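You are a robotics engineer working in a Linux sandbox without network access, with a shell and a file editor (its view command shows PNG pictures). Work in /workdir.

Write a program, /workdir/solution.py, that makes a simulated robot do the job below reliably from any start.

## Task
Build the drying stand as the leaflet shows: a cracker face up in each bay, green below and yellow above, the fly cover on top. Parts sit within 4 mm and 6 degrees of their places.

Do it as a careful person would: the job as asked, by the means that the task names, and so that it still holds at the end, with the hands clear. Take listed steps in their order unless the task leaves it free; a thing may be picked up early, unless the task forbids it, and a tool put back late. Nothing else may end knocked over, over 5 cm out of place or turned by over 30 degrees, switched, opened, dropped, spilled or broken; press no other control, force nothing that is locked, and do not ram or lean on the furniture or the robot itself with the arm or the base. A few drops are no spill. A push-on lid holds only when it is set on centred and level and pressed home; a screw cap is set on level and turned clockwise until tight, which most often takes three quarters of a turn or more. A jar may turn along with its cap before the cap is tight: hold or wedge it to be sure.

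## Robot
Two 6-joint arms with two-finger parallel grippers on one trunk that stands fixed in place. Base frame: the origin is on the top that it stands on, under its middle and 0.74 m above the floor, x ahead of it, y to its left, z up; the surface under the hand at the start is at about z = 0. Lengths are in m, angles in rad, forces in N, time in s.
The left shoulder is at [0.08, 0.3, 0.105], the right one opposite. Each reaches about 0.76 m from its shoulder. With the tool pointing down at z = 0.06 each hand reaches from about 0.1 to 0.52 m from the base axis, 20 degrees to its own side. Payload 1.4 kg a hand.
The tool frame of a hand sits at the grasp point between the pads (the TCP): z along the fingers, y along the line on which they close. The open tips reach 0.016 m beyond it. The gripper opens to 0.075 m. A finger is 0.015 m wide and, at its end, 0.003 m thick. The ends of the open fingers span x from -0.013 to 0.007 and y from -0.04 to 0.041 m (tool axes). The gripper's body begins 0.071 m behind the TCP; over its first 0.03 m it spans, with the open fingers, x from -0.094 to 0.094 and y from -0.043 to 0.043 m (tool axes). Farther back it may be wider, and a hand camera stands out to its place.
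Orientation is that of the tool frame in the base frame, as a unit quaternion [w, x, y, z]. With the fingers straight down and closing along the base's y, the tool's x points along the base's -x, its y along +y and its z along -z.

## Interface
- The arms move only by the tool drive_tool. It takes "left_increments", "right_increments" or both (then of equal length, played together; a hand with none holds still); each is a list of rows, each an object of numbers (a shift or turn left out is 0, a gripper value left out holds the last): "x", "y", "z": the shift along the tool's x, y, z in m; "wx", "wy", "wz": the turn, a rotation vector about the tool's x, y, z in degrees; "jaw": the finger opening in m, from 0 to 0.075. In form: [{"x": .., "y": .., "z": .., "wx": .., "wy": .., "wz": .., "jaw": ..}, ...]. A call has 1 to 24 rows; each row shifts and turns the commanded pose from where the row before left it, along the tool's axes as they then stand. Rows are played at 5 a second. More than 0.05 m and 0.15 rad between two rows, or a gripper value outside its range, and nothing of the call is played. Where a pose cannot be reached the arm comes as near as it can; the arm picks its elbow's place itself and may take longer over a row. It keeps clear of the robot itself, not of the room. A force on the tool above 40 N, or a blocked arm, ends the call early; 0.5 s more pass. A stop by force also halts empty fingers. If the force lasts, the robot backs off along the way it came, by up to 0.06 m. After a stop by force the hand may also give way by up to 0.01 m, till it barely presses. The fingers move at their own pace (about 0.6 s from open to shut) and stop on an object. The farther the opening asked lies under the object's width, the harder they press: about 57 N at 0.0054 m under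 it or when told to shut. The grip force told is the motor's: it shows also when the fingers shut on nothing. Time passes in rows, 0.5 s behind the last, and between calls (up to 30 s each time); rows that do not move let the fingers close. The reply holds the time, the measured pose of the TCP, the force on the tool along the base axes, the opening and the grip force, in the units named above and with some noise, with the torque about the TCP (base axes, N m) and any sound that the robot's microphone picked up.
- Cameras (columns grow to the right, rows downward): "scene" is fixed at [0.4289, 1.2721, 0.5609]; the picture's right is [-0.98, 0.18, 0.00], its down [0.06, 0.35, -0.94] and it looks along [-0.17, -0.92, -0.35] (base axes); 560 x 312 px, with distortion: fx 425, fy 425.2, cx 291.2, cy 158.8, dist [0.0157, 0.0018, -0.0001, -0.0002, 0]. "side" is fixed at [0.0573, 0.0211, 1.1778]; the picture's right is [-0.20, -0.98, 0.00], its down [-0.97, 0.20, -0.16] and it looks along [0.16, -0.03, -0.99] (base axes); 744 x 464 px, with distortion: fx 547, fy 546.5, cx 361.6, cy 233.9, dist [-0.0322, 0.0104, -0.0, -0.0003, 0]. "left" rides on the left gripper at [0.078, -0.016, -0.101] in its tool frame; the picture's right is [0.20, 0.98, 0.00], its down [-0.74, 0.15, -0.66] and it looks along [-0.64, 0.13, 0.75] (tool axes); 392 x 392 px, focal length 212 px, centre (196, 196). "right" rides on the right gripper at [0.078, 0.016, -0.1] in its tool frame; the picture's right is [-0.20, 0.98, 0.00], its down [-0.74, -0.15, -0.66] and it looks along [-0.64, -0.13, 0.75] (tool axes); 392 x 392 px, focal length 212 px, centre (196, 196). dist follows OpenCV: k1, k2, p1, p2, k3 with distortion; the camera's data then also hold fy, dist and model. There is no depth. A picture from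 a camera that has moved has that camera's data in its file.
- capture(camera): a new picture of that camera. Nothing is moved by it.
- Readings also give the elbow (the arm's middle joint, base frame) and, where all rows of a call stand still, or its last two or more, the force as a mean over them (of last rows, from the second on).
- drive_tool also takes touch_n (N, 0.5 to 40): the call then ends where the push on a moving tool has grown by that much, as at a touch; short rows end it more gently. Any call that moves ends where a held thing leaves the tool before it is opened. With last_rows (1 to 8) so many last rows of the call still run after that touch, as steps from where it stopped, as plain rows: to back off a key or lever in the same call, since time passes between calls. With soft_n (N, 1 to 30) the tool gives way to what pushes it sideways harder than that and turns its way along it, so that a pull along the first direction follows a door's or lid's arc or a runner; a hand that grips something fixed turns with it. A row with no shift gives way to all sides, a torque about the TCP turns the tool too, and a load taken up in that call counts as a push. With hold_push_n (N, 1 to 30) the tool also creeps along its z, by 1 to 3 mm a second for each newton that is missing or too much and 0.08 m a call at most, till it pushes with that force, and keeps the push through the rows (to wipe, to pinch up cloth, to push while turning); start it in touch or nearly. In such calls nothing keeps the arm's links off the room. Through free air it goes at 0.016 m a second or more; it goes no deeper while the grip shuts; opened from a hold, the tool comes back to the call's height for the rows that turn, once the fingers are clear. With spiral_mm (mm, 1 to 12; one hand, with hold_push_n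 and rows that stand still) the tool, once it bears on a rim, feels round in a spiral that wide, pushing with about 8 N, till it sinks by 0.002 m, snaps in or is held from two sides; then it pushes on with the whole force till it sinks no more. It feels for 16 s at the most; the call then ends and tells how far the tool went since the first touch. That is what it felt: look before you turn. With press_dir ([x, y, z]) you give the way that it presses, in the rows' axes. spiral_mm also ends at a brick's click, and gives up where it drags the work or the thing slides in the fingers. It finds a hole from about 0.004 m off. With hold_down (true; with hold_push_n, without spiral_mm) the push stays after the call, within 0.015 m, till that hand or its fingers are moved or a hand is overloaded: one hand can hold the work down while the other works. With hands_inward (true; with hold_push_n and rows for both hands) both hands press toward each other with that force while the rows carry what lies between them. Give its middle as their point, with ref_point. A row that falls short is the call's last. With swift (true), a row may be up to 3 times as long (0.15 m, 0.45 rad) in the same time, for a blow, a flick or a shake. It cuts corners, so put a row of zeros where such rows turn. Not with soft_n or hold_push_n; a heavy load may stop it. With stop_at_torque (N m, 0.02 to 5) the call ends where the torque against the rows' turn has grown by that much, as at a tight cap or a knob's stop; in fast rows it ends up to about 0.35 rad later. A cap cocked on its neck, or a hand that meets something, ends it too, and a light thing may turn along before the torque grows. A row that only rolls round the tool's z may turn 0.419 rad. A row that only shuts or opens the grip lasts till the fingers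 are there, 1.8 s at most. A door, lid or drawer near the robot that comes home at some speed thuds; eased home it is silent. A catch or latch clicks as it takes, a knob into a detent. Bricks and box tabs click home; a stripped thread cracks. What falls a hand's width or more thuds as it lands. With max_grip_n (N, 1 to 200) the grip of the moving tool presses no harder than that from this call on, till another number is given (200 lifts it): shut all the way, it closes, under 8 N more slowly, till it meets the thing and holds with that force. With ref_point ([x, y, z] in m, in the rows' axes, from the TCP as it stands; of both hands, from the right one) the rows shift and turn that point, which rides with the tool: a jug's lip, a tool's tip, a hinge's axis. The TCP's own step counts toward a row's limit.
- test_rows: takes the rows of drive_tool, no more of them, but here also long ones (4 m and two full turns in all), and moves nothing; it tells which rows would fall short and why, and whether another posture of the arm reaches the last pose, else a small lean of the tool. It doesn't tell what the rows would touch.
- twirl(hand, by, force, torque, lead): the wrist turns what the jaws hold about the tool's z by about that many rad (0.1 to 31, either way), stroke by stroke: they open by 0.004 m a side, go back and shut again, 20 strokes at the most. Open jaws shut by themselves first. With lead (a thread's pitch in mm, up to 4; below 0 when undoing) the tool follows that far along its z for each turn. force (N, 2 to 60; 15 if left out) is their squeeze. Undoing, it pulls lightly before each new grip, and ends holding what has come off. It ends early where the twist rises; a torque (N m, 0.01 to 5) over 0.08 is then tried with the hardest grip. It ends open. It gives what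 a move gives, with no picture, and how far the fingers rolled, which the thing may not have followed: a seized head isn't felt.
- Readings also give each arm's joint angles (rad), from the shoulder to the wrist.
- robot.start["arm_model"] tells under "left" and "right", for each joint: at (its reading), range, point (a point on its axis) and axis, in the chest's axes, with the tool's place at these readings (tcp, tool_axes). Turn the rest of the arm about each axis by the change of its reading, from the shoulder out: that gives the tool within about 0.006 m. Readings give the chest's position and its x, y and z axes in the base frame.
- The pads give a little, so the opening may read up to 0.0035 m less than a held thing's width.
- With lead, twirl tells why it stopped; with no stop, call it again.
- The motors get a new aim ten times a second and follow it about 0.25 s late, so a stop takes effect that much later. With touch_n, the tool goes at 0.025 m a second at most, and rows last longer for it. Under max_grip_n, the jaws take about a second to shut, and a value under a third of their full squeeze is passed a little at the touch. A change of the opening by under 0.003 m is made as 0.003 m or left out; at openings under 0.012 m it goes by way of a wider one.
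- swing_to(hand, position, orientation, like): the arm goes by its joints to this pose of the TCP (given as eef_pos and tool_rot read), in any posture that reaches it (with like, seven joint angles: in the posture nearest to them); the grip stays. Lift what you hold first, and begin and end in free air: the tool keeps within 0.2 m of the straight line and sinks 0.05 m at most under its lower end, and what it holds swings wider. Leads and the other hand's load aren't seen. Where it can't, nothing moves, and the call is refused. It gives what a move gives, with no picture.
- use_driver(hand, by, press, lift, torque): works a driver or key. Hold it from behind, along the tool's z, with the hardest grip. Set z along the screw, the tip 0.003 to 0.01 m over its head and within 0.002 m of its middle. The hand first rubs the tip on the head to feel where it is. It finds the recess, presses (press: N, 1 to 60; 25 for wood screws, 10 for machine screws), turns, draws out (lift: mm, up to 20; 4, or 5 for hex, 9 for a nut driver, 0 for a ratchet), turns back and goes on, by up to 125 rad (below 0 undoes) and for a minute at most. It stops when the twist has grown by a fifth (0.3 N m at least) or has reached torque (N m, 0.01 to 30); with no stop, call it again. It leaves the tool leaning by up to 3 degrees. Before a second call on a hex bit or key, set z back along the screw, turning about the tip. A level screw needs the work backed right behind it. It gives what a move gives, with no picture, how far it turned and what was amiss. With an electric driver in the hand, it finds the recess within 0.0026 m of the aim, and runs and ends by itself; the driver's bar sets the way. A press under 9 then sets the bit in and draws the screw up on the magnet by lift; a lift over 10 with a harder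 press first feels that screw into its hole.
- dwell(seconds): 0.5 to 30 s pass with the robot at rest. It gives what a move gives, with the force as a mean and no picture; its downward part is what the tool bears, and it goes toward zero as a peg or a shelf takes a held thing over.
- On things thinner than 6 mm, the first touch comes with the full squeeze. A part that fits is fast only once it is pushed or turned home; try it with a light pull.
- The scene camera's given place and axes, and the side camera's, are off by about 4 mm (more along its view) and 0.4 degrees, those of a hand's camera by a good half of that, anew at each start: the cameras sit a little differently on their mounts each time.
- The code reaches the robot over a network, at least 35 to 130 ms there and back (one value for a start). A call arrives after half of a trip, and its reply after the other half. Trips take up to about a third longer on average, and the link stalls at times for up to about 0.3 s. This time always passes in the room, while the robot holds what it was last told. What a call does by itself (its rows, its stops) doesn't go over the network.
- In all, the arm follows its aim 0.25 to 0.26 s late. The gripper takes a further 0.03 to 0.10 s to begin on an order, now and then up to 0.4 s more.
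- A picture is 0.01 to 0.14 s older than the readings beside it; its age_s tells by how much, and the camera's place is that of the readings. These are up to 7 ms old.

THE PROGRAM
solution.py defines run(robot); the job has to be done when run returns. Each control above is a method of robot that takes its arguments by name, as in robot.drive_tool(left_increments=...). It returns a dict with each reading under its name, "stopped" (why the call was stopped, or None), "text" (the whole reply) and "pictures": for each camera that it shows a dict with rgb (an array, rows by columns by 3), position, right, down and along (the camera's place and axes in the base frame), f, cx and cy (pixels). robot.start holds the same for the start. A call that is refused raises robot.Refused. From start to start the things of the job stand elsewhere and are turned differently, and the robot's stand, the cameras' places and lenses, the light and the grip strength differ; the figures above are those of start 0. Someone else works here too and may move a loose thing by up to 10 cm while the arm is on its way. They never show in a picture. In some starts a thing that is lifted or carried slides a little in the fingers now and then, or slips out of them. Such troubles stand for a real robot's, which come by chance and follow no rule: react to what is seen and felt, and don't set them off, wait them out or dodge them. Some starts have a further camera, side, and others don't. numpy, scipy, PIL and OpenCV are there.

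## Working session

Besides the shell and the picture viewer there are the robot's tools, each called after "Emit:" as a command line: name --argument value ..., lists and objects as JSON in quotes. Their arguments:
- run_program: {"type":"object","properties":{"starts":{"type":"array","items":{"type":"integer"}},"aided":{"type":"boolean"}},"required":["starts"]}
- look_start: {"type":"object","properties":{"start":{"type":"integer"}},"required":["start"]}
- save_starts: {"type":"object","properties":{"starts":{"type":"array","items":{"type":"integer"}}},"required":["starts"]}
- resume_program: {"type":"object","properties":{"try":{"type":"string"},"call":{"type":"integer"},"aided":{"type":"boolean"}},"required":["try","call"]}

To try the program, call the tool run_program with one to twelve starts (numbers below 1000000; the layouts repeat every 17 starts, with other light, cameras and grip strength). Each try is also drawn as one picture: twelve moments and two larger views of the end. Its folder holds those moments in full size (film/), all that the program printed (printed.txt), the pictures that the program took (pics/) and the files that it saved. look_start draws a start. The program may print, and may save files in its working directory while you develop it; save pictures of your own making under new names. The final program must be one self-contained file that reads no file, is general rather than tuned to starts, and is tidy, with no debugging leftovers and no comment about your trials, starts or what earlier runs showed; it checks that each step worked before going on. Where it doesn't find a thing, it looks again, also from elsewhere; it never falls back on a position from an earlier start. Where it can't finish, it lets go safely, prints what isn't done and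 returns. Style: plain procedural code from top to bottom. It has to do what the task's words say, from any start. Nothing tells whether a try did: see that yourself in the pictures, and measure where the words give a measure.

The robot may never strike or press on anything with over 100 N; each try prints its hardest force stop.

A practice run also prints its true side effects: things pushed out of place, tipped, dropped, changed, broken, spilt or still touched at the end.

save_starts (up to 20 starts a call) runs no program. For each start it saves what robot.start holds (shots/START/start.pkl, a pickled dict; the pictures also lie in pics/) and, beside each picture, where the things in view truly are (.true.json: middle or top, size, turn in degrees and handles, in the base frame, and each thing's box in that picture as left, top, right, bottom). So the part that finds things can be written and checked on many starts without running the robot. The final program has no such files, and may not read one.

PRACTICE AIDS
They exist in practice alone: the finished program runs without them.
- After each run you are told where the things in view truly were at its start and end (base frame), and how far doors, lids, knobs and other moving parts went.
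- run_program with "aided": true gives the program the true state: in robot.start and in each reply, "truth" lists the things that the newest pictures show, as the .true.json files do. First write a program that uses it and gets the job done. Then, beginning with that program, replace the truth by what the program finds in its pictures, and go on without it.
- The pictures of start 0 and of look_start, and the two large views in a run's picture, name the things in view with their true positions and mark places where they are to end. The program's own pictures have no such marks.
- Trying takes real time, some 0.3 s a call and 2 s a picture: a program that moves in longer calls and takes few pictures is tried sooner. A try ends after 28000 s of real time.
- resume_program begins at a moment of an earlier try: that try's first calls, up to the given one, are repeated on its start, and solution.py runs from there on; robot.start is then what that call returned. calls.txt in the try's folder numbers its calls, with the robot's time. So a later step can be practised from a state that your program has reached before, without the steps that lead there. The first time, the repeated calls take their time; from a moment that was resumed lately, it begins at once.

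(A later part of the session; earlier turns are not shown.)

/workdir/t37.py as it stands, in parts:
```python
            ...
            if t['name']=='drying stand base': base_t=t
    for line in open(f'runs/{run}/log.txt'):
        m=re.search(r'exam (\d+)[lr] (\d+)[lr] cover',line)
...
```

Emit:
run_program --starts '[25,39,40,42,43,45,46,47,48,49,50,51]' --aided true

```text
start 25: the program ran to its end; ended at 1242 s after 851 calls; force stops 0; side effects: none; picture: runs/015_start25/film.png
truly, at the start (base frame, m): drying stand base middle [0.337, 0.052, 0.014], turned -87.0 degrees; bamboo post middle [0.184, 0.094, 0.069], turned -80.0 degrees; bamboo post middle [0.193, 0.04, 0.069], turned -80.0 degrees; bamboo post middle [0.203, -0.014, 0.069], turned -80.0 degrees; bamboo post middle [0.212, -0.068, 0.069], turned -80.0 degrees; purple net frame middle [0.376, -0.168, 0.008], turned 0.0 degrees; small green cracker middle [0.234, 0.352, 0.011], turned 159.0 degrees; small green cracker middle [0.341, 0.393, 0.014], turned 30.0 degrees; small green cracker middle [0.612, 0.399, 0.006], turned 102.0 degrees; red net frame middle [0.313, -0.314, 0.008], turned 9.0 degrees; small yellow cracker middle [0.365, 0.286, 0.014], turned -160.0 degrees; small yellow cracker middle [0.078, 0.156, 0.006], turned 155.0 degrees; small yellow cracker middle [0.48, 0.258, 0.012], turned 171.0 degrees; white fly cover middle [0.476, 0.042, 0.026], turned -88.0 degrees; cracker board middle [0.371, 0.343, 0.004], turned -85.0 degrees; pink cracker sleeve middle [0.411, 0.493, 0.063], turned -90.0 degrees
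truly, at the end (base frame, m): drying stand base middle [0.337, 0.052, 0.014], turned -87.0 degrees; bamboo post middle [0.359, 0.184, 0.072], turned -42.0 degrees; bamboo post middle [0.315, -0.081, 0.072], turned -163.0 degrees; bamboo post middle [0.301, 0.181, 0.072], turned -42.0 degrees; bamboo post middle [0.373, -0.077, 0.072], turned -102.0 degrees; purple net frame middle [0.338, 0.052, 0.064], turned 93.0 degrees; small green cracker middle [0.339, 0.051, 0.066], turned 7.0 degrees; small green cracker middle [0.335, 0.129, 0.066], turned -42.0 degrees; small green cracker middle [0.342, -0.026, 0.066], turned -4.0 degrees; red net frame middle [0.338, 0.052, 0.12], turned 93.0 degrees; small yellow cracker middle [0.333, 0.13, 0.122], turned 158.0 degrees; small yellow cracker middle [0.339, 0.052, 0.122], turned 98.0 degrees; small yellow cracker middle [0.341, -0.026, 0.122], turned -162.0 degrees; white fly cover middle [0.338, 0.052, 0.154], turned -87.0 degrees; cracker board middle [0.371, 0.343, 0.004], turned -85.0 degrees; pink cracker sleeve middle [0.411, 0.493, 0.063], turned -90.0 degrees
The left arm was stopped: stopped in row 5 (left hand): the held thing left the tool; the commanded pose is now the measured one
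The drying stand is built.
real 1473 s, cpu 193 s, 318 looks

start 39: the program ran to its end; ended at 1028 s after 708 calls; force stops 0; side effects: none; picture: runs/015_start39/film.png
truly, at the start (base frame, m): drying stand base middle [0.34, -0.156, 0.014], turned -91.0 degrees; bamboo post middle [0.243, -0.061, 0.069], turned -92.0 degrees; bamboo post middle [0.242, -0.116, 0.069], turned -92.0 degrees; bamboo post middle [0.24, -0.171, 0.069], turned -92.0 degrees; bamboo post middle [0.238, -0.226, 0.069], turned -92.0 degrees; purple net frame middle [0.308, -0.399, 0.008], turned 11.0 degrees; small green cracker middle [0.118, -0.093, 0.006], turned 43.0 degrees; small green cracker middle [0.371, 0.181, 0.014], turned -23.0 degrees; small green cracker middle [0.48, 0.217, 0.014], turned 115.0 degrees; red net frame middle [0.395, -0.553, 0.008], turned 2.0 degrees; small yellow cracker middle [0.121, 0.064, 0.006], turned 68.0 degrees; small yellow cracker middle [0.332, 0.091, 0.014], turned -129.0 degrees; small yellow cracker middle [0.466, 0.035, 0.011], turned -150.0 degrees; white fly cover middle [0.482, -0.161, 0.026], turned -88.0 degrees; pink cracker sleeve middle [0.411, 0.293, 0.063], turned -90.0 degrees; green cracker sleeve middle [0.411, 0.375, 0.063], turned -90.0 degrees
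truly, at the end (base frame, m): drying stand base middle [0.34, -0.156, 0.014], turned -91.0 degrees; bamboo post middle [0.372, -0.026, 0.072], turned -61.0 degrees; bamboo post middle [0.314, -0.024, 0.072], turned -76.0 degrees; bamboo post middle [0.308, -0.287, 0.072], turned -121.0 degrees; bamboo post middle [0.366, -0.288, 0.072], turned -121.0 degrees; purple net frame middle [0.34, -0.156, 0.064], turned 89.0 degrees; small green cracker middle [0.339, -0.233, 0.066], turned 117.0 degrees; small green cracker middle [0.34, -0.155, 0.066], turned -113.0 degrees; small green cracker middle [0.342, -0.079, 0.066], turned 56.0 degrees; red net frame middle [0.34, -0.156, 0.12], turned 89.0 degrees; small yellow cracker middle [0.339, -0.233, 0.122], turned 22.0 degrees; small yellow cracker middle [0.343, -0.078, 0.122], turned -100.0 degrees; small yellow cracker middle [0.341, -0.156, 0.122], turned 167.0 degrees; white fly cover middle [0.341, -0.156, 0.154], turned -92.0 degrees; pink cracker sleeve middle [0.411, 0.293, 0.063], turned -90.0 degrees; blue tin top middle [0.283, 0.334, 0.026], turned -90.0 degrees
The drying stand is built.
real 1294 s, cpu 157 s, 272 looks

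start 40: the program ran to its end; ended at 1142 s after 804 calls; force stops 0; side effects: none; picture: runs/015_start40/film.png
truly, at the start (base frame, m): drying stand base middle [0.334, -0.139, 0.014], turned -90.0 degrees; bamboo post middle [0.221, -0.113, 0.069], turned -110.0 degrees; bamboo post middle [0.202, -0.165, 0.069], turned -110.0 degrees; bamboo post middle [0.184, -0.217, 0.069], turned -110.0 degrees; bamboo post middle [0.165, -0.269, 0.069], turned -110.0 degrees; purple net frame middle [0.36, -0.395, 0.008], turned 0.0 degrees; small green cracker middle [0.299, 0.197, 0.013], turned -21.0 degrees; small green cracker middle [0.054, 0.119, 0.006], turned -19.0 degrees; small green cracker middle [0.453, 0.205, 0.013], turned -137.0 degrees; red net frame middle [0.476, -0.572, 0.008], turned -162.0 degrees; small yellow cracker middle [0.165, 0.002, 0.006], turned 23.0 degrees; small yellow cracker middle [0.362, 0.071, 0.014], turned 13.0 degrees; small yellow cracker middle [0.447, 0.076, 0.014], turned 83.0 degrees; white fly cover middle [0.469, -0.172, 0.026], turned 85.0 degrees; pink cracker sleeve middle [0.411, 0.293, 0.063], turned -90.0 degrees; green cracker sleeve middle [0.411, 0.375, 0.063], turned -90.0 degrees
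truly, at the end (base frame, m): drying stand base middle [0.334, -0.139, 0.014], turned -90.0 degrees; bamboo post middle [0.363, -0.27, 0.072], turned -135.0 degrees; bamboo post middle [0.362, -0.008, 0.072], turned -120.0 degrees; bamboo post middle [0.305, -0.271, 0.072], turned -179.0 degrees; bamboo post middle [0.304, -0.009, 0.072], turned -90.0 degrees; purple net frame middle [0.334, -0.139, 0.064], turned 90.0 degrees; small green cracker middle [0.335, -0.139, 0.066], turned -130.0 degrees; small green cracker middle [0.334, -0.217, 0.066], turned 72.0 degrees; small green cracker middle [0.334, -0.061, 0.066], turned -154.0 degrees; red net frame middle [0.334, -0.139, 0.12], turned -90.0 degrees; small yellow cracker middle [0.336, -0.217, 0.122], turned 9.0 degrees; small yellow cracker middle [0.334, -0.06, 0.122], turned 58.0 degrees; small yellow cracker middle [0.335, -0.139, 0.122], turned 54.0 degrees; white fly cover middle [0.335, -0.139, 0.154], turned 90.0 degrees; pink cracker sleeve middle [0.411, 0.293, 0.063], turned -90.0 degrees; green cracker sleeve middle [0.411, 0.375, 0.063], turned -90.0 degrees
The drying stand is built.
real 1425 s, cpu 180 s, 295 looks

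start 42: the program ran to its end; ended at 1270 s after 881 calls; force stops 0; side effects: none; picture: runs/015_start42/film.png
truly, at the start (base frame, m): drying stand base middle [0.337, 0.052, 0.014], turned -87.0 degrees; bamboo post middle [0.184, 0.094, 0.069], turned -80.0 degrees; bamboo post middle [0.193, 0.04, 0.069], turned -80.0 degrees; bamboo post middle [0.203, -0.014, 0.069], turned -80.0 degrees; bamboo post middle [0.212, -0.068, 0.069], turned -80.0 degrees; purple net frame middle [0.376, -0.168, 0.008], turned 0.0 degrees; small green cracker middle [0.234, 0.352, 0.011], turned 159.0 degrees; small green cracker middle [0.341, 0.393, 0.014], turned 30.0 degrees; small green cracker middle [0.612, 0.399, 0.006], turned 102.0 degrees; red net frame middle [0.313, -0.314, 0.008], turned 9.0 degrees; small yellow cracker middle [0.365, 0.286, 0.014], turned -160.0 degrees; small yellow cracker middle [0.078, 0.156, 0.006], turned 155.0 degrees; small yellow cracker middle [0.48, 0.258, 0.012], turned 171.0 degrees; white fly cover middle [0.476, 0.042, 0.026], turned -88.0 degrees; cracker board middle [0.371, 0.343, 0.004], turned -85.0 degrees; pink cracker sleeve middle [0.411, 0.493, 0.063], turned -90.0 degrees
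truly, at the end (base frame, m): drying stand base middle [0.337, 0.052, 0.014], turned -87.0 degrees; bamboo post middle [0.359, 0.184, 0.072], turned -41.0 degrees; bamboo post middle [0.315, -0.08, 0.072], turned -162.0 degrees; bamboo post middle [0.301, 0.181, 0.072], turned -42.0 degrees; bamboo post middle [0.373, -0.077, 0.072], turned -102.0 degrees; purple net frame middle [0.337, 0.052, 0.064], turned 93.0 degrees; small green cracker middle [0.332, 0.13, 0.066], turned 67.0 degrees; small green cracker middle [0.338, 0.053, 0.066], turned -102.0 degrees; small green cracker middle [0.342, -0.025, 0.066], turned 0.0 degrees; red net frame middle [0.337, 0.053, 0.12], turned 93.0 degrees; small yellow cracker middle [0.333, 0.131, 0.122], turned 154.0 degrees; small yellow cracker middle [0.338, 0.053, 0.122], turned 98.0 degrees; small yellow cracker middle [0.341, -0.027, 0.122], turned -162.0 degrees; white fly cover middle [0.338, 0.053, 0.154], turned -87.0 degrees; cracker board middle [0.371, 0.343, 0.004], turned -85.0 degrees; pink cracker sleeve middle [0.411, 0.493, 0.063], turned -90.0 degrees
The left arm was stopped: stopped in row 5 (left hand): the held thing left the tool; the commanded pose is now the measured one
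The drying stand is built.
real 1515 s, cpu 199 s, 327 looks

start 43: the program ran to its end; ended at 1176 s after 781 calls; force stops 0; side effects: none; picture: runs/015_start43/film.png
truly, at the start (base frame, m): drying stand base middle [0.338, -0.055, 0.014], turned -95.0 degrees; bamboo post middle [0.175, 0.098, 0.069], turned -79.0 degrees; bamboo post middle [0.185, 0.044, 0.069], turned -79.0 degrees; bamboo post middle [0.196, -0.01, 0.069], turned -79.0 degrees; bamboo post middle [0.206, -0.064, 0.069], turned -79.0 degrees; purple net frame middle [0.351, -0.304, 0.008], turned 5.0 degrees; small green cracker middle [0.294, 0.262, 0.014], turned -94.0 degrees; small green cracker middle [0.404, 0.236, 0.014], turned 168.0 degrees; small green cracker middle [0.512, 0.24, 0.012], turned -35.0 degrees; red net frame middle [0.253, -0.482, 0.008], turned -22.0 degrees; small yellow cracker middle [0.155, 0.191, 0.006], turned -124.0 degrees; small yellow cracker middle [0.346, 0.152, 0.014], turned -140.0 degrees; small yellow cracker middle [0.487, 0.134, 0.014], turned 93.0 degrees; white fly cover middle [0.478, -0.04, 0.026], turned -90.0 degrees; pink cracker sleeve middle [0.411, 0.393, 0.063], turned -90.0 degrees; cracker board middle [0.375, 0.212, 0.004], turned -94.0 degrees
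truly, at the end (base frame, m): drying stand base middle [0.338, -0.055, 0.014], turned -95.0 degrees; bamboo post middle [0.298, -0.183, 0.072], turned -125.0 degrees; bamboo post middle [0.321, 0.078, 0.072], turned -20.0 degrees; bamboo post middle [0.356, -0.188, 0.072], turned -125.0 degrees; bamboo post middle [0.378, 0.073, 0.072], turned -50.0 degrees; purple net frame middle [0.338, -0.055, 0.064], turned 85.0 degrees; small green cracker middle [0.346, 0.023, 0.066], turned 96.0 degrees; small green cracker middle [0.339, -0.055, 0.066], turned 73.0 degrees; small green cracker middle [0.332, -0.133, 0.066], turned -126.0 degrees; red net frame middle [0.338, -0.054, 0.12], turned 85.0 degrees; small yellow cracker middle [0.338, -0.054, 0.122], turned 156.0 degrees; small yellow cracker middle [0.345, 0.023, 0.122], turned -100.0 degrees; small yellow cracker middle [0.331, -0.131, 0.122], turned 88.0 degrees; white fly cover middle [0.339, -0.056, 0.154], turned -94.0 degrees; pink cracker sleeve middle [0.411, 0.393, 0.063], turned -90.0 degrees; blue tin top middle [0.283, 0.434, 0.026], turned -90.0 degrees
The right arm was stopped: stopped in row 9 (right hand): the held thing left the tool; the commanded pose is now the measured one
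The drying stand is built.
real 1368 s, cpu 158 s, 287 looks

start 45: the program ran to its end; ended at 1115 s after 783 calls; force stops 0; side effects: none; picture: runs/015_start45/film.png
truly, at the start (base frame, m): drying stand base middle [0.35, 0.04, 0.014], turned -90.0 degrees; bamboo post middle [0.184, 0.122, 0.069], turned -88.0 degrees; bamboo post middle [0.186, 0.067, 0.069], turned -88.0 degrees; bamboo post middle [0.188, 0.013, 0.069], turned -88.0 degrees; bamboo post middle [0.19, -0.042, 0.069], turned -88.0 degrees; purple net frame middle [0.362, -0.193, 0.008], turned 11.0 degrees; small green cracker middle [0.17, 0.365, 0.01], turned 167.0 degrees; small green cracker middle [0.277, 0.414, 0.014], turned -95.0 degrees; small green cracker middle [0.521, 0.326, 0.006], turned 107.0 degrees; red net frame middle [0.403, -0.382, 0.008], turned 158.0 degrees; small yellow cracker middle [0.188, 0.276, 0.011], turned 44.0 degrees; small yellow cracker middle [0.404, 0.421, 0.014], turned 95.0 degrees; small yellow cracker middle [0.425, 0.277, 0.014], turned -155.0 degrees; white fly cover middle [0.48, 0.053, 0.026], turned -92.0 degrees; cracker board middle [0.322, 0.339, 0.004], turned -79.0 degrees; pink cracker sleeve middle [0.411, 0.493, 0.063], turned -90.0 degrees
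truly, at the end (base frame, m): drying stand base middle [0.35, 0.04, 0.014], turned -90.0 degrees; bamboo post middle [0.38, 0.172, 0.072], turned -60.0 degrees; bamboo post middle [0.321, 0.172, 0.072], turned -60.0 degrees; bamboo post middle [0.321, -0.091, 0.072], turned 180.0 degrees; bamboo post middle [0.379, -0.091, 0.072], turned -135.0 degrees; purple net frame middle [0.35, 0.04, 0.064], turned 90.0 degrees; small green cracker middle [0.35, 0.117, 0.066], turned -9.0 degrees; small green cracker middle [0.35, 0.04, 0.066], turned 129.0 degrees; small green cracker middle [0.351, -0.039, 0.066], turned -30.0 degrees; red net frame middle [0.35, 0.041, 0.12], turned -90.0 degrees; small yellow cracker middle [0.35, 0.121, 0.122], turned 107.0 degrees; small yellow cracker middle [0.351, 0.041, 0.122], turned -38.0 degrees; small yellow cracker middle [0.35, -0.037, 0.122], turned -140.0 degrees; white fly cover middle [0.351, 0.041, 0.154], turned -90.0 degrees; cracker board middle [0.322, 0.339, 0.004], turned -79.0 degrees; pink cracker sleeve middle [0.411, 0.493, 0.063], turned -90.0 degrees
The drying stand is built.
real 1346 s, cpu 146 s, 289 looks

start 46: the program ran to its end; ended at 1126 s after 772 calls; force stops 0; side effects: none; picture: runs/015_start46/film.png
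truly, at the start (base frame, m): drying stand base middle [0.343, -0.047, 0.014], turned -86.0 degrees; bamboo post middle [0.224, 0.072, 0.069], turned -87.0 degrees; bamboo post middle [0.227, 0.017, 0.069], turned -87.0 degrees; bamboo post middle [0.229, -0.038, 0.069], turned -87.0 degrees; bamboo post middle [0.232, -0.093, 0.069], turned -87.0 degrees; purple net frame middle [0.37, -0.269, 0.008], turned -3.0 degrees; small green cracker middle [0.305, 0.286, 0.014], turned -170.0 degrees; small green cracker middle [0.548, 0.261, 0.006], turned -91.0 degrees; small green cracker middle [0.405, 0.277, 0.014], turned 114.0 degrees; red net frame middle [0.347, -0.489, 0.008], turned -58.0 degrees; small yellow cracker middle [0.125, -0.142, 0.006], turned 19.0 degrees; small yellow cracker middle [0.288, 0.184, 0.014], turned -4.0 degrees; small yellow cracker middle [0.16, 0.238, 0.006], turned -120.0 degrees; white fly cover middle [0.478, -0.04, 0.026], turned -90.0 degrees; pink cracker sleeve middle [0.411, 0.393, 0.063], turned -90.0 degrees; cracker board middle [0.362, 0.227, 0.004], turned -90.0 degrees
truly, at the end (base frame, m): drying stand base middle [0.343, -0.047, 0.014], turned -86.0 degrees; bamboo post middle [0.306, 0.081, 0.072], turned -86.0 degrees; bamboo post middle [0.323, -0.18, 0.072], turned -176.0 degrees; bamboo post middle [0.364, 0.085, 0.072], turned -56.0 degrees; bamboo post middle [0.381, -0.176, 0.072], turned -117.0 degrees; purple net frame middle [0.343, -0.048, 0.064], turned 94.0 degrees; small green cracker middle [0.338, 0.029, 0.066], turned 134.0 degrees; small green cracker middle [0.35, -0.127, 0.066], turned 137.0 degrees; small green cracker middle [0.346, -0.048, 0.066], turned -3.0 degrees; red net frame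 middle [0.344, -0.046, 0.12], turned 94.0 degrees; small yellow cracker middle [0.35, -0.125, 0.122], turned -37.0 degrees; small yellow cracker middle [0.345, -0.047, 0.122], turned 16.0 degrees; small yellow cracker middle [0.339, 0.031, 0.122], turned 154.0 degrees; white fly cover middle [0.345, -0.048, 0.154], turned -86.0 degrees; pink cracker sleeve middle [0.411, 0.393, 0.063], turned -90.0 degrees; blue tin top middle [0.283, 0.434, 0.026], turned -90.0 degrees
The drying stand is built.
real 1382 s, cpu 183 s, 294 looks

start 47: the program ran to its end; ended at 976 s after 707 calls; force stops 0; side effects: none; picture: runs/015_start47/film.png
truly, at the start (base frame, m): drying stand base middle [0.276, 0.126, 0.014], turned -89.0 degrees; bamboo post middle [0.164, 0.16, 0.069], turned -86.0 degrees; bamboo post middle [0.169, 0.105, 0.069], turned -86.0 degrees; bamboo post middle [0.173, 0.05, 0.069], turned -86.0 degrees; bamboo post middle [0.177, -0.004, 0.069], turned -86.0 degrees; purple net frame middle [0.296, -0.102, 0.008], turned -3.0 degrees; small green cracker middle [0.139, 0.415, 0.006], turned -31.0 degrees; small green cracker middle [0.32, 0.432, 0.014], turned -22.0 degrees; small green cracker middle [0.227, 0.433, 0.014], turned -14.0 degrees; red net frame middle [0.277, -0.298, 0.008], turned -162.0 degrees; small yellow cracker middle [0.447, 0.406, 0.013], turned 5.0 degrees; small yellow cracker middle [0.031, 0.142, 0.006], turned -17.0 degrees; small yellow cracker middle [0.41, 0.292, 0.012], turned -108.0 degrees; white fly cover middle [0.416, 0.092, 0.026], turned -92.0 degrees; cracker board middle [0.319, 0.389, 0.004], turned -92.0 degrees; pink cracker sleeve middle [0.361, 0.543, 0.063], turned -90.0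 degrees
truly, at the end (base frame, m): drying stand base middle [0.276, 0.126, 0.014], turned -89.0 degrees; bamboo post middle [0.303, 0.258, 0.072], turned -44.0 degrees; bamboo post middle [0.245, 0.257, 0.072], turned -30.0 degrees; bamboo post middle [0.248, -0.005, 0.072], turned -90.0 degrees; bamboo post middle [0.306, -0.005, 0.072], turned -75.0 degrees; purple net frame middle [0.276, 0.126, 0.064], turned -89.0 degrees; small green cracker middle [0.277, 0.049, 0.066], turned 14.0 degrees; small green cracker middle [0.275, 0.203, 0.066], turned -81.0 degrees; small green cracker middle [0.276, 0.126, 0.066], turned -148.0 degrees; red net frame middle [0.275, 0.127, 0.12], turned -89.0 degrees; small yellow cracker middle [0.276, 0.126, 0.122], turned -67.0 degrees; small yellow cracker middle [0.274, 0.204, 0.122], turned 88.0 degrees; small yellow cracker middle [0.276, 0.049, 0.122], turned -61.0 degrees; white fly cover middle [0.275, 0.126, 0.154], turned -89.0 degrees; cracker board middle [0.319, 0.389, 0.004], turned -92.0 degrees; pink cracker sleeve middle [0.361, 0.543, 0.063], turned -90.0 degrees
The drying stand is built.
real 1229 s, cpu 140 s, 275 looks

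start 48: the program ran to its end; ended at 1018 s after 707 calls; force stops 0; side effects: none; picture: runs/015_start48/film.png
truly, at the start (base frame, m): drying stand base middle [0.356, -0.024, 0.014], turned -90.0 degrees; bamboo post middle [0.245, 0.031, 0.069], turned -96.0 degrees; bamboo post middle [0.239, -0.023, 0.069], turned -96.0 degrees; bamboo post middle [0.233, -0.078, 0.069], turned -96.0 degrees; bamboo post middle [0.227, -0.133, 0.069], turned -96.0 degrees; purple net frame middle [0.32, -0.299, 0.008], turned 6.0 degrees; small green cracker middle [0.227, 0.28, 0.013], turned -134.0 degrees; small green cracker middle [0.163, 0.122, 0.006], turned -25.0 degrees; small green cracker middle [0.558, 0.296, 0.006], turned -35.0 degrees; red net frame middle [0.362, -0.493, 0.008], turned 163.0 degrees; small yellow cracker middle [0.152, -0.047, 0.006], turned 125.0 degrees; small yellow cracker middle [0.356, 0.179, 0.014], turned 10.0 degrees; small yellow cracker middle [0.403, 0.266, 0.014], turned 48.0 degrees; white fly cover middle [0.478, -0.04, 0.026], turned -90.0 degrees; pink cracker sleeve middle [0.411, 0.393, 0.063], turned -90.0 degrees; cracker board middle [0.356, 0.222, 0.004], turned -90.0 degrees
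truly, at the end (base frame, m): drying stand base middle [0.356, -0.024, 0.014], turned -90.0 degrees; bamboo post middle [0.385, 0.107, 0.072], turned -75.0 degrees; bamboo post middle [0.385, -0.155, 0.072], turned -135.0 degrees; bamboo post middle [0.327, 0.107, 0.072], turned 0.0 degrees; bamboo post middle [0.327, -0.155, 0.072], turned -105.0 degrees; purple net frame middle [0.357, -0.024, 0.064], turned 90.0 degrees; small green cracker middle [0.356, 0.053, 0.066], turned -165.0 degrees; small green cracker middle [0.356, -0.101, 0.066], turned -56.0 degrees; small green cracker middle [0.358, -0.025, 0.066], turned -111.0 degrees; red net frame middle [0.356, -0.024, 0.12], turned -90.0 degrees; small yellow cracker middle [0.357, -0.101, 0.122], turned 139.0 degrees; small yellow cracker middle [0.357, 0.052, 0.122], turned 56.0 degrees; small yellow cracker middle [0.356, -0.025, 0.122], turned 3.0 degrees; white fly cover middle [0.356, -0.024, 0.154], turned -90.0 degrees; pink cracker sleeve middle [0.411, 0.393, 0.063], turned -90.0 degrees; blue tin top middle [0.283, 0.434, 0.026], turned -90.0 degrees
The drying stand is built.
real 1300 s, cpu 166 s, 277 looks

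start 49: the program ran to its end; ended at 1022 s after 750 calls; force stops 0; side effects: none; picture: runs/015_start49/film.png
truly, at the start (base frame, m): drying stand base middle [0.332, -0.152, 0.014], turned -90.0 degrees; bamboo post middle [0.229, -0.111, 0.069], turned -113.0 degrees; bamboo post middle [0.208, -0.161, 0.069], turned -113.0 degrees; bamboo post middle [0.187, -0.212, 0.069], turned -113.0 degrees; bamboo post middle [0.165, -0.263, 0.069], turned -113.0 degrees; purple net frame middle [0.322, -0.368, 0.008], turned -179.0 degrees; small green cracker middle [0.351, 0.159, 0.014], turned -96.0 degrees; small green cracker middle [0.064, 0.127, 0.006], turned -118.0 degrees; small green cracker middle [0.451, 0.216, 0.012], turned -93.0 degrees; red net frame middle [0.439, -0.588, 0.008], turned 45.0 degrees; small yellow cracker middle [0.271, 0.079, 0.014], turned -60.0 degrees; small yellow cracker middle [0.538, 0.125, 0.006], turned 62.0 degrees; small yellow cracker middle [0.082, -0.096, 0.006], turned 104.0 degrees; white fly cover middle [0.465, -0.134, 0.026], turned -94.0 degrees; pink cracker sleeve middle [0.411, 0.293, 0.063], turned -90.0 degrees; green cracker sleeve middle [0.411, 0.375, 0.063], turned -90.0 degrees
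truly, at the end (base frame, m): drying stand base middle [0.332, -0.152, 0.014], turned -90.0 degrees; bamboo post middle [0.36, -0.021, 0.072], turned -90.0 degrees; bamboo post middle [0.361, -0.283, 0.072], turned -105.0 degrees; bamboo post middle [0.302, -0.021, 0.072], turned 15.0 degrees; bamboo post middle [0.303, -0.283, 0.072], turned -104.0 degrees; purple net frame middle [0.332, -0.152, 0.064], turned -90.0 degrees; small green cracker middle [0.331, -0.152, 0.066], turned -124.0 degrees; small green cracker middle [0.334, -0.23, 0.066], turned 63.0 degrees; small green cracker middle [0.33, -0.074, 0.066], turned -153.0 degrees; red net frame middle [0.332, -0.152, 0.12], turned 90.0 degrees; small yellow cracker middle [0.332, -0.074, 0.122], turned -31.0 degrees; small yellow cracker middle [0.333, -0.152, 0.122], turned 32.0 degrees; small yellow cracker middle [0.333, -0.229, 0.122], turned 14.0 degrees; white fly cover middle [0.334, -0.151, 0.154], turned -90.0 degrees; pink cracker sleeve middle [0.411, 0.293, 0.063], turned -90.0 degrees; blue tin top middle [0.283, 0.334, 0.026], turned -90.0 degrees
The drying stand is built.
real 1321 s, cpu 155 s, 272 looks

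start 50: the program ran to its end; ended at 1025 s after 749 calls; force stops 0; side effects: none; picture: runs/015_start50/film.png
truly, at the start (base frame, m): drying stand base middle [0.352, 0.054, 0.014], turned -92.0 degrees; bamboo post middle [0.25, 0.171, 0.069], turned -92.0 degrees; bamboo post middle [0.248, 0.116, 0.069], turned -92.0 degrees; bamboo post middle [0.247, 0.061, 0.069], turned -92.0 degrees; bamboo post middle [0.245, 0.006, 0.069], turned -92.0 degrees; purple net frame middle [0.372, -0.169, 0.008], turned -4.0 degrees; small green cracker middle [0.199, 0.376, 0.014], turned 143.0 degrees; small green cracker middle [0.317, 0.389, 0.014], turned -25.0 degrees; small green cracker middle [0.537, 0.393, 0.006], turned -8.0 degrees; red net frame middle [0.29, -0.328, 0.008], turned -15.0 degrees; small yellow cracker middle [0.116, 0.064, 0.006], turned -98.0 degrees; small yellow cracker middle [0.28, 0.305, 0.014], turned -13.0 degrees; small yellow cracker middle [0.394, 0.296, 0.014], turned 75.0 degrees; white fly cover middle [0.479, 0.029, 0.026], turned -89.0 degrees; cracker board middle [0.314, 0.346, 0.004], turned -95.0 degrees; pink cracker sleeve middle [0.411, 0.493, 0.063], turned -90.0 degrees
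truly, at the end (base frame, m): drying stand base middle [0.352, 0.054, 0.014], turned -92.0 degrees; bamboo post middle [0.385, 0.184, 0.072], turned -62.0 degrees; bamboo post middle [0.318, -0.076, 0.072], turned -151.0 degrees; bamboo post middle [0.327, 0.186, 0.072], turned -17.0 degrees; bamboo post middle [0.376, -0.078, 0.072], turned -122.0 degrees; purple net frame middle [0.352, 0.055, 0.064], turned -92.0 degrees; small green cracker middle [0.352, 0.055, 0.066], turned 126.0 degrees; small green cracker middle [0.354, 0.13, 0.066], turned -86.0 degrees; small green cracker middle [0.35, -0.023, 0.066], turned -129.0 degrees; red net frame middle [0.353, 0.055, 0.12], turned 88.0 degrees; small yellow cracker middle [0.35, -0.023, 0.122], turned 170.0 degrees; small yellow cracker middle [0.356, 0.133, 0.122], turned -59.0 degrees; small yellow cracker middle [0.353, 0.054, 0.122], turned 13.0 degrees; white fly cover middle [0.354, 0.055, 0.154], turned -92.0 degrees; cracker board middle [0.314, 0.346, 0.004], turned -95.0 degrees; pink cracker sleeve middle [0.411, 0.493, 0.063], turned -90.0 degrees
The drying stand is built.
real 1309 s, cpu 149 s, 287 looks

start 51: the program ran to its end; ended at 1088 s after 730 calls; force stops 0; side effects: none; picture: runs/015_start51/film.png
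truly, at the start (base frame, m): drying stand base middle [0.327, 0.075, 0.014], turned -88.0 degrees; bamboo post middle [0.229, 0.156, 0.069], turned -91.0 degrees; bamboo post middle [0.228, 0.101, 0.069], turned -91.0 degrees; bamboo post middle [0.227, 0.046, 0.069], turned -91.0 degrees; bamboo post middle [0.226, -0.009, 0.069], turned -91.0 degrees; purple net frame middle [0.363, -0.169, 0.008], turned -3.0 degrees; small green cracker middle [0.242, 0.401, 0.012], turned -59.0 degrees; small green cracker middle [0.148, 0.231, 0.006], turned 118.0 degrees; small green cracker middle [0.502, 0.386, 0.013], turned 159.0 degrees; red net frame middle [0.383, -0.375, 0.008], turned 146.0 degrees; small yellow cracker middle [0.27, 0.32, 0.014], turned 174.0 degrees; small yellow cracker middle [0.108, 0.08, 0.006], turned 12.0 degrees; small yellow cracker middle [0.483, 0.237, 0.012], turned 117.0 degrees; white fly cover middle [0.465, 0.049, 0.026], turned 90.0 degrees; cracker board middle [0.37, 0.343, 0.004], turned -96.0 degrees; pink cracker sleeve middle [0.411, 0.493, 0.063], turned -90.0 degrees
truly, at the end (base frame, m): drying stand base middle [0.327, 0.075, 0.014], turned -88.0 degrees; bamboo post middle [0.351, 0.207, 0.072], turned -58.0 degrees; bamboo post middle [0.293, 0.204, 0.072], turned -73.0 degrees; bamboo post middle [0.303, -0.057, 0.072], turned -177.0 degrees; bamboo post middle [0.361, -0.056, 0.072], turned -118.0 degrees; purple net frame middle [0.326, 0.075, 0.064], turned 92.0 degrees; small green cracker middle [0.324, 0.152, 0.066], turned -96.0 degrees; small green cracker middle [0.327, 0.074, 0.066], turned 45.0 degrees; red net frame middle [0.326, 0.075, 0.12], turned -88.0 degrees; small yellow cracker middle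 [0.324, 0.153, 0.122], turned -169.0 degrees; small yellow cracker middle [0.326, 0.075, 0.122], turned 14.0 degrees; small yellow cracker middle [0.33, -0.002, 0.122], turned 150.0 degrees; white fly cover middle [0.326, 0.075, 0.154], turned 92.0 degrees; cracker board middle [0.37, 0.343, 0.004], turned -96.0 degrees; pink cracker sleeve middle [0.411, 0.493, 0.063], turned -90.0 degrees; blue tin top middle [0.283, 0.534, 0.026], turned -90.0 degrees
The drying stand is built.
real 1343 s, cpu 161 s, 274 looks
```

```bash
cd /workdir && grep -E "GONE|STOPPED|FAILED|search|OFF|MOVED|SHAKY|DWELL|-> False|SOUND" runs/015_*/log.txt | grep -v "look_for board" | sed 's#runs/015_start##; s#/log.txt##' | cut -c1-210
```

```text
25:281 t418 << travel l(-0.9,0.4,1.2,1.5,-0.0,0.6) -> False cpu2.6
25:281 t418 << leave purple left on base (335,51,56) -> False cpu2.6
25:281 t418 << travel l(-0.9,0.4,1.2,1.5,-0.0,0.6) -> False cpu1.7
25:281 t418 << leave purple left on base (335,51,56) -> False cpu1.8
25:323 t467 << take purple left lean0 jaw26 room45 q(-1.2,0.8,1.0,1.2,-0.0,2.0) wary1 -> False cpu0.4
25:767 t1085 STOPPED stopped in row 5 (left hand): the held thing left the tool; the commanded pose is now the measured one
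25:767 t1085 << travel l(-0.7,0.3,1.1,1.4,0.2,0.5) -> False cpu0.2
25:767 t1085 << leave cover left on red (336,51,127) -> False cpu0.2
25:767 t1085 >> search cover
25:774 t1106 << search cover -> True cpu1.3
25:779 t1118 in_place cover (-0.8,2.6,0.0) (-0.0,-0.0) doubt0 truth[0.489, 0.035, 0.026] err(-153.6,16.1,127.5) tilt 0.3/0 yaw3.1 OFF
25:779 t1118 in_place cover (-0.8,2.6,0.0) (-0.0,-0.0) doubt0 truth[0.489, 0.035, 0.026] err(-153.6,16.1,127.5) tilt 0.3/0 yaw3.1 OFF
25:779 t1118 in_place cover (-0.8,2.6,0.0) (-0.0,-0.0) doubt0 truth[0.489, 0.035, 0.026] err(-153.6,16.1,127.5) tilt 0.3/0 yaw3.1 OFF
25:782 t1123 exam GONE 297l cover 152/0.38 d(0.0,-0.0,-0.0) r(0.0,-0.0,0.0) truth[0.489, 0.035, 0.026] err(-153.6,16.1,127.5) tilt 0.3/0 yaw3.1 low cover 152/0.38
25:783 t1124 << take cover left lean-22 jaw48 room45 q(-0.8,0.2,1.4,1.1,-0.0,-0.0) wary1 -> False cpu0.3
25:783 t1124 >> search cover
25:790 t1145 << look_for cover -> False cpu0.4
25:796 t1165 << search cover -> True cpu5.7
39:569 t812 DWELL
40:472 t645 in_place green 1 (2.3,-0.2,-0.1) (-0.4,-0.3) doubt0 truth[0.334, -0.137, 0.066] err(0.5,0.6,-0.5) tilt 0.1/0 OFF
40:472 t645 in_place green 1 (2.3,-0.2,-0.1) (-0.4,-0.3) doubt0 truth[0.334, -0.137, 0.066] err(0.5,0.6,-0.5) tilt 0.1/0 OFF
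40:472 t645 in_place green 1 (2.3,-0.2,-0.1) (-0.4,-0.3) doubt0 truth[0.334, -0.137, 0.066] err(0.5,0.6,-0.5) tilt 0.1/0 OFF
40:741 t1033 exam GONE 276r cover 88/0.33 d(0.0,0.0,0.0) r(0.0,0.0,0.0) truth[0.477, -0.106, 0.026] err(-8.5,-66.3,0.0) tilt 0.0/0 yaw0.1 low cover 88/0.33
40:742 t1034 << take cover right lean-38 jaw48 room45 q(0.2,0.5,1.5,1.0,-0.6,-1.3) wary1 -> False cpu0.7
40:742 t1034 >> search cover
40:751 t1060 << search cover -> True cpu2.2
42:282 t402 STOPPED stopped in row 5 (left hand): the held thing left the tool; the commanded pose is now the measured one
42:282 t402   glide l by (0.0,0.0,32.2) err (0.5,-1.8,-9.6) (-0.54,-0.27,0.17) F (1,-2,1) jaw 0.0 FAILED
42:282 t402 << take purple left lean0 jaw26 room35 q(-1.2,0.9,0.8,1.3,-0.0,1.8) wary1 -> False cpu0.9
42:282 t402 >> search purple
42:291 t428 << look_for purple -> False cpu0.9
42:297 t448 << search purple -> True cpu5.6
42:357 t514 << travel l(-0.9,0.4,1.2,1.5,-0.0,0.6) -> False cpu2.4
42:357 t514 << leave purple left on base (334,51,56) -> False cpu2.4
42:520 t722 >> search green 1
42:528 t747 << search green 1 -> True cpu0.9
42:829 t1186 in_place cover (0.6,-3.0,0.4) (-0.7,-0.1) doubt0 truth[0.34, 0.052, 0.154] err(0.3,0.6,-0.2) tilt 0.4/0 yaw0.1 OFF
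43:137 t222 << travel l(-1.4,0.1,1.7,1.4,-0.3,1.2) -> False cpu2.7
43:137 t222 << take post 2 left lean15 jaw40 room55 q(-1.4,0.1,1.9,1.2,-0.3,1.2) wary1 -> False cpu2.8
43:488 t687 STOPPED stopped in row 9 (right hand): the held thing left the tool; the commanded pose is now the measured one
43:488 t687   glide r by (0.0,0.0,41.9) err (1.2,-1.4,3.4) (-0.33,-0.40,0.06) F (1,1,1) jaw 0.0 FAILED
43:488 t687 << take red right lean-15 jaw26 room45 q(-0.6,-0.1,2.3,0.6,-0.0,-0.2) wary1 -> False cpu0.4
43:488 t687 >> search red
43:489 t690 << go_to_view left -> False cpu0.2
43:492 t700 << look_for red -> False cpu0.6
43:498 t718 << look_for red -> False cpu0.7
43:504 t740 << search red -> True cpu5.4
43:719 t1064 exam GONE 268r cover 83/0.44 d(0.0,0.0,0.0) r(0.0,0.0,-0.0) truth[0.478, -0.04, 0.026] err(0.0,0.9,0.0) tilt 0.0/0 yaw0.3
43:721 t1068 << take cover right lean-30 jaw48 room45 q(0.5,0.6,1.3,0.8,-0.4,-0.7) wary1 -> False cpu0.7
43:721 t1068 >> search cover
43:728 t1094 << search cover -> True cpu1.5
45:329 t450 DWELL
45:464 t629 >> search green 1
45:472 t658 << search green 1 -> True cpu0.9
46:222 t316 DWELL
46:637 t882 >> search yellow 0
46:646 t912 << search yellow 0 -> True cpu1.2
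46:707 t1014 exam GONE 275r cover 78/0.41 d(0.0,-0.0,0.0) r(0.0,0.0,-0.0) truth[0.478, -0.04, 0.026] err(-0.7,2.0,0.0) tilt 0.0/0 yaw0.7
46:709 t1017 << take cover right lean-38 jaw48 room45 q(0.4,0.7,1.2,1.0,-0.6,-1.1) wary1 -> False cpu1.1
46:709 t1017 >> search cover
46:716 t1042 << search cover -> True cpu1.5
47:234 t350 << take purple left lean-15 jaw26 room45 q(-1.1,0.9,0.9,1.2,-0.2,-1.1) wary1 -> False cpu0.4
47:463 t636 << take red right lean-22 jaw26 room45 q(0.1,-0.4,2.5,0.6,-0.1,-0.1) wary1 -> False cpu0.3
48:647 t912 exam GONE 258r cover 78/0.38 d(0.0,-0.0,0.0) r(0.0,0.0,0.0) truth[0.478, -0.04, 0.026] err(-0.1,1.3,0.0) tilt 0.0/0 yaw0.3 low cover 78/0.38
48:649 t916 << take cover right lean-38 jaw48 room45 q(0.4,0.7,1.2,1.0,-0.6,-1.0) wary1 -> False cpu1.1
48:649 t916 >> search cover
48:656 t941 << search cover -> True cpu1.9
49:15 t25 DWELL
49:29 t53 DWELL
49:31 t53 DWELL
49:33 t53 DWELL
49:35 t53 DWELL
49:38 t60 DWELL
49:40 t60 DWELL
49:42 t60 DWELL
49:44 t60 DWELL
51:20 t37 DWELL
51:369 t531 << take green 0 left lean-7 jaw75 room45 q(-0.5,-0.4,2.6,1.0,-0.1,-0.8) wary1 -> False cpu0.3
51:377 t543 << take green 0 left lean-7 jaw68 room45 q(-0.7,-0.5,2.6,1.0,0.1,0.8) wary1 -> False cpu0.5
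```

```bash
cd /workdir && for s in 46 45 50; do echo == $s; grep -E "in_place" runs/015_start$s/log.txt | grep -v post | cut -c1-170; done
```

```text
== 46
336 t450 in_place purple (0.3,-0.1,-0.2) (-0.1,-0.1) doubt0 truth[0.343, -0.047, 0.064] err(0.1,0.3,-0.2) tilt 0.1/0 yaw-0.0 True
342 t469 in_place purple (-0.0,-0.0,-0.2) (-0.1,-0.1) doubt0 truth[0.343, -0.047, 0.064] err(0.0,-0.0,-0.2) tilt 0.1/0 yaw-0.1 True
394 t537 in_place green 0 (1.3,1.1,0.1) (0.1,-0.1) doubt0 truth[0.35, -0.126, 0.066] err(-0.5,0.1,-0.2) tilt 0.1/0 True
444 t604 in_place green 2 (0.1,1.2,0.1) (0.2,-0.0) doubt0 truth[0.346, -0.048, 0.066] err(-1.8,1.0,-0.1) tilt 0.1/0 True
486 t664 in_place green 1 (0.0,-0.7,0.1) (0.1,-0.1) doubt0 truth[0.338, 0.03, 0.066] err(-1.0,0.7,-0.0) tilt 0.0/0 True
492 t682 in_place green 0 (1.0,0.7,0.1) (0.1,-0.1) doubt0 truth[0.35, -0.126, 0.066] err(-0.9,0.2,-0.2) tilt 0.1/0 True
492 t682 in_place green 2 (0.1,1.6,0.1) (0.2,-0.0) doubt0 truth[0.346, -0.048, 0.066] err(-1.3,1.0,-0.1) tilt 0.1/0 True
492 t682 in_place green 1 (0.6,-0.6,0.1) (0.1,-0.1) doubt0 truth[0.338, 0.03, 0.066] err(-0.8,0.2,-0.0) tilt 0.0/0 True
546 t742 in_place red (1.1,-0.4,-0.5) (0.0,0.3) doubt0 truth[0.343, -0.047, 0.12] err(0.4,1.1,-0.5) tilt 0.2/0 yaw0.2 True
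553 t762 in_place red (1.2,0.1,-0.5) (0.0,0.3) doubt0 truth[0.343, -0.047, 0.12] err(-0.1,1.2,-0.5) tilt 0.2/0 yaw0.2 True
591 t813 in_place yellow 1 (-0.6,0.1,0.1) (0.2,-0.1) doubt0 truth[0.35, -0.125, 0.122] err(-1.1,1.4,-0.5) tilt 0.0/0 True
637 t882 in_place yellow 2 (0.1,-0.4,0.2) (0.1,-0.2) doubt0 truth[0.345, -0.047, 0.122] err(-2.0,0.6,-0.4) tilt 0.0/0 True
693 t985 in_place yellow 0 (0.1,0.1,-0.1) (0.2,0.0) doubt0 truth[0.338, 0.031, 0.122] err(-0.1,0.3,-0.7) tilt 0.1/0 True
699 t1002 in_place yellow 1 (-0.8,0.6,0.1) (0.2,-0.1) doubt0 truth[0.35, -0.125, 0.122] err(-0.5,1.7,-0.5) tilt 0.0/0 True
699 t1002 in_place yellow 2 (0.1,0.4,0.2) (0.1,-0.2) doubt0 truth[0.345, -0.047, 0.122] err(-1.3,0.6,-0.4) tilt 0.0/0 True
699 t1002 in_place yellow 0 (0.5,-0.0,-0.1) (0.2,0.0) doubt0 truth[0.338, 0.031, 0.122] err(-0.2,-0.1,-0.7) tilt 0.1/0 True
764 t1104 in_place cover (0.9,1.5,0.1) (-0.3,1.1) doubt0 truth[0.345, -0.048, 0.154] err(-0.4,0.7,-0.4) tilt 0.5/0 yaw0.1 True
771 t1123 in_place cover (0.5,1.2,0.1) (-0.3,1.1) doubt0 truth[0.345, -0.048, 0.154] err(-0.7,1.0,-0.4) tilt 0.5/0 yaw0.3 True
== 45
362 t477 in_place purple (-0.4,0.4,-0.7) (0.2,0.1) doubt0 truth[0.349, 0.04, 0.064] err(0.6,-0.4,-0.7) tilt 0.2/0 yaw0.1 True
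369 t498 in_place purple (-0.3,0.8,-0.7) (0.2,0.1) doubt0 truth[0.349, 0.04, 0.064] err(0.2,-0.3,-0.7) tilt 0.2/0 yaw0.1 True
421 t562 in_place green 0 (-0.3,-0.3,0.1) (-0.1,0.3) doubt0 truth[0.35, -0.039, 0.066] err(0.2,0.5,-0.5) tilt 0.1/0 True
464 t629 in_place green 2 (-0.2,1.0,-0.0) (-0.2,0.4) doubt0 truth[0.349, 0.04, 0.066] err(-0.2,-0.5,-0.7) tilt 0.1/0 True
522 t724 in_place green 1 (0.2,0.4,0.2) (-0.2,-0.2) doubt0 truth[0.35, 0.118, 0.066] err(-0.7,-0.3,-0.6) tilt 0.0/0 True
529 t743 in_place green 0 (-0.2,-0.4,0.1) (-0.1,0.3) doubt0 truth[0.351, -0.039, 0.066] err(-0.6,0.2,-0.5) tilt 0.1/0 True
529 t743 in_place green 2 (-0.0,0.7,-0.0) (-0.2,0.4) doubt0 truth[0.349, 0.04, 0.066] err(0.1,-0.5,-0.7) tilt 0.1/0 True
529 t743 in_place green 1 (-0.2,0.7,0.2) (-0.2,-0.2) doubt0 truth[0.35, 0.118, 0.066] err(-0.9,-0.7,-0.6) tilt 0.0/0 True
581 t800 in_place red (0.7,0.3,-0.6) (0.0,0.2) doubt0 truth[0.35, 0.041, 0.12] err(-0.3,-0.3,-0.6) tilt 0.2/0 yaw0.3 True
588 t822 in_place red (0.5,0.6,-0.6) (0.0,0.2) doubt0 truth[0.35, 0.041, 0.12] err(-0.6,-0.5,-0.6) tilt 0.2/0 yaw0.3 True
628 t878 in_place yellow 2 (-0.5,-0.1,-0.2) (0.1,-0.2) doubt0 truth[0.35, -0.037, 0.122] err(0.3,-0.1,-0.8) tilt 0.0/0 True
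678 t953 in_place yellow 1 (-0.0,-0.1,0.1) (0.3,0.0) doubt0 truth[0.35, 0.041, 0.122] err(-0.1,-0.6,-0.5) tilt 0.1/0 True
723 t1013 in_place yellow 0 (-1.5,-0.3,0.1) (0.2,0.0) doubt0 truth[0.35, 0.121, 0.122] err(-0.8,-1.2,-0.5) tilt 0.0/0 True
730 t1034 in_place yellow 2 (-0.9,0.2,-0.2) (0.1,-0.2) doubt0 truth[0.35, -0.037, 0.122] err(0.7,0.3,-0.8) tilt 0.0/0 True
730 t1034 in_place yellow 1 (0.2,0.1,0.1) (0.3,0.0) doubt0 truth[0.35, 0.041, 0.122] err(0.1,-0.8,-0.5) tilt 0.1/0 True
730 t1034 in_place yellow 0 (-1.5,-0.1,0.1) (0.2,0.0) doubt0 truth[0.35, 0.121, 0.122] err(-0.6,-1.1,-0.5) tilt 0.0/0 True
776 t1095 in_place cover (-0.1,1.2,0.4) (-0.1,0.8) doubt0 truth[0.351, 0.041, 0.154] err(0.1,-0.7,-0.2) tilt 0.4/0 yaw0.7 True
782 t1112 in_place cover (0.2,0.9,0.4) (-0.1,0.8) doubt0 truth[0.351, 0.041, 0.154] err(-0.2,-1.0,-0.2) tilt 0.4/0 yaw0.7 True
== 50
339 t439 in_place purple (0.5,0.4,0.0) (0.3,0.2) doubt0 truth[0.351, 0.055, 0.064] err(0.6,-0.5,0.0) tilt 0.3/0 yaw0.3 True
345 t456 in_place purple (0.5,0.6,0.0) (0.3,0.2) doubt0 truth[0.351, 0.055, 0.064] err(0.4,-0.5,0.0) tilt 0.3/0 yaw0.4 True
394 t516 in_place green 0 (1.2,-0.2,-0.1) (-0.2,0.3) doubt0 truth[0.35, -0.023, 0.066] err(-0.0,0.6,0.2) tilt 0.1/0 True
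444 t582 in_place green 1 (0.1,0.5,0.0) (-0.1,-0.4) doubt0 truth[0.352, 0.055, 0.066] err(-0.5,-0.6,0.1) tilt 0.1/0 True
493 t645 in_place green 2 (-0.7,0.3,0.3) (0.1,-0.4) doubt0 truth[0.354, 0.13, 0.066] err(-0.2,1.6,0.2) tilt 0.0/0 True
499 t662 in_place green 0 (1.4,-0.3,-0.1) (-0.2,0.3) doubt0 truth[0.35, -0.023, 0.066] err(0.1,0.8,0.2) tilt 0.1/0 True
499 t662 in_place green 1 (-0.0,0.4,0.0) (-0.1,-0.4) doubt0 truth[0.352, 0.055, 0.066] err(-0.4,-0.7,0.1) tilt 0.1/0 True
499 t662 in_place green 2 (-1.6,0.3,0.3) (0.1,-0.4) doubt0 truth[0.354, 0.13, 0.066] err(-0.1,0.7,0.2) tilt 0.0/0 True
550 t718 in_place red (0.3,-0.8,-0.4) (0.0,0.5) doubt0 truth[0.353, 0.054, 0.12] err(-0.2,0.2,-0.4) tilt 0.3/0 yaw0.0 True
557 t738 in_place red (0.5,-0.7,-0.4) (0.0,0.5) doubt0 truth[0.353, 0.054, 0.12] err(-0.2,0.5,-0.4) tilt 0.3/0 yaw0.0 True
603 t800 in_place yellow 0 (0.0,-0.4,0.0) (0.4,-0.0) doubt0 truth[0.35, -0.023, 0.122] err(-0.2,-0.9,-0.4) tilt 0.0/0 True
650 t863 in_place yellow 2 (-0.3,-0.5,-0.1) (0.3,-0.1) doubt0 truth[0.353, 0.054, 0.122] err(-0.6,0.3,-0.5) tilt 0.0/0 True
689 t923 in_place yellow 1 (-1.3,-0.5,0.2) (0.3,-0.2) doubt0 truth[0.356, 0.133, 0.122] err(-0.7,0.2,-0.2) tilt 0.0/0 True
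695 t942 in_place yellow 0 (0.0,0.7,0.0) (0.4,-0.0) doubt0 truth[0.35, -0.023, 0.122] err(0.9,-1.1,-0.4) tilt 0.0/0 True
695 t942 in_place yellow 2 (-0.4,0.0,-0.1) (0.3,-0.1) doubt0 truth[0.353, 0.054, 0.122] err(0.0,0.3,-0.5) tilt 0.0/0 True
695 t942 in_place yellow 1 (-1.1,0.6,0.2) (0.3,-0.2) doubt0 truth[0.356, 0.133, 0.122] err(0.3,-0.1,-0.2) tilt 0.0/0 True
742 t1003 in_place cover (-0.5,0.1,0.2) (0.4,-0.7) doubt0 truth[0.354, 0.055, 0.154] err(-1.0,-0.6,-0.2) tilt 0.3/0 yaw-0.4 True
748 t1020 in_place cover (-0.8,0.3,0.2) (-0.4,0.7) doubt0 truth[0.354, 0.055, 0.154] err(-0.8,-0.2,-0.2) tilt 0.3/0 yaw0.2 True
```

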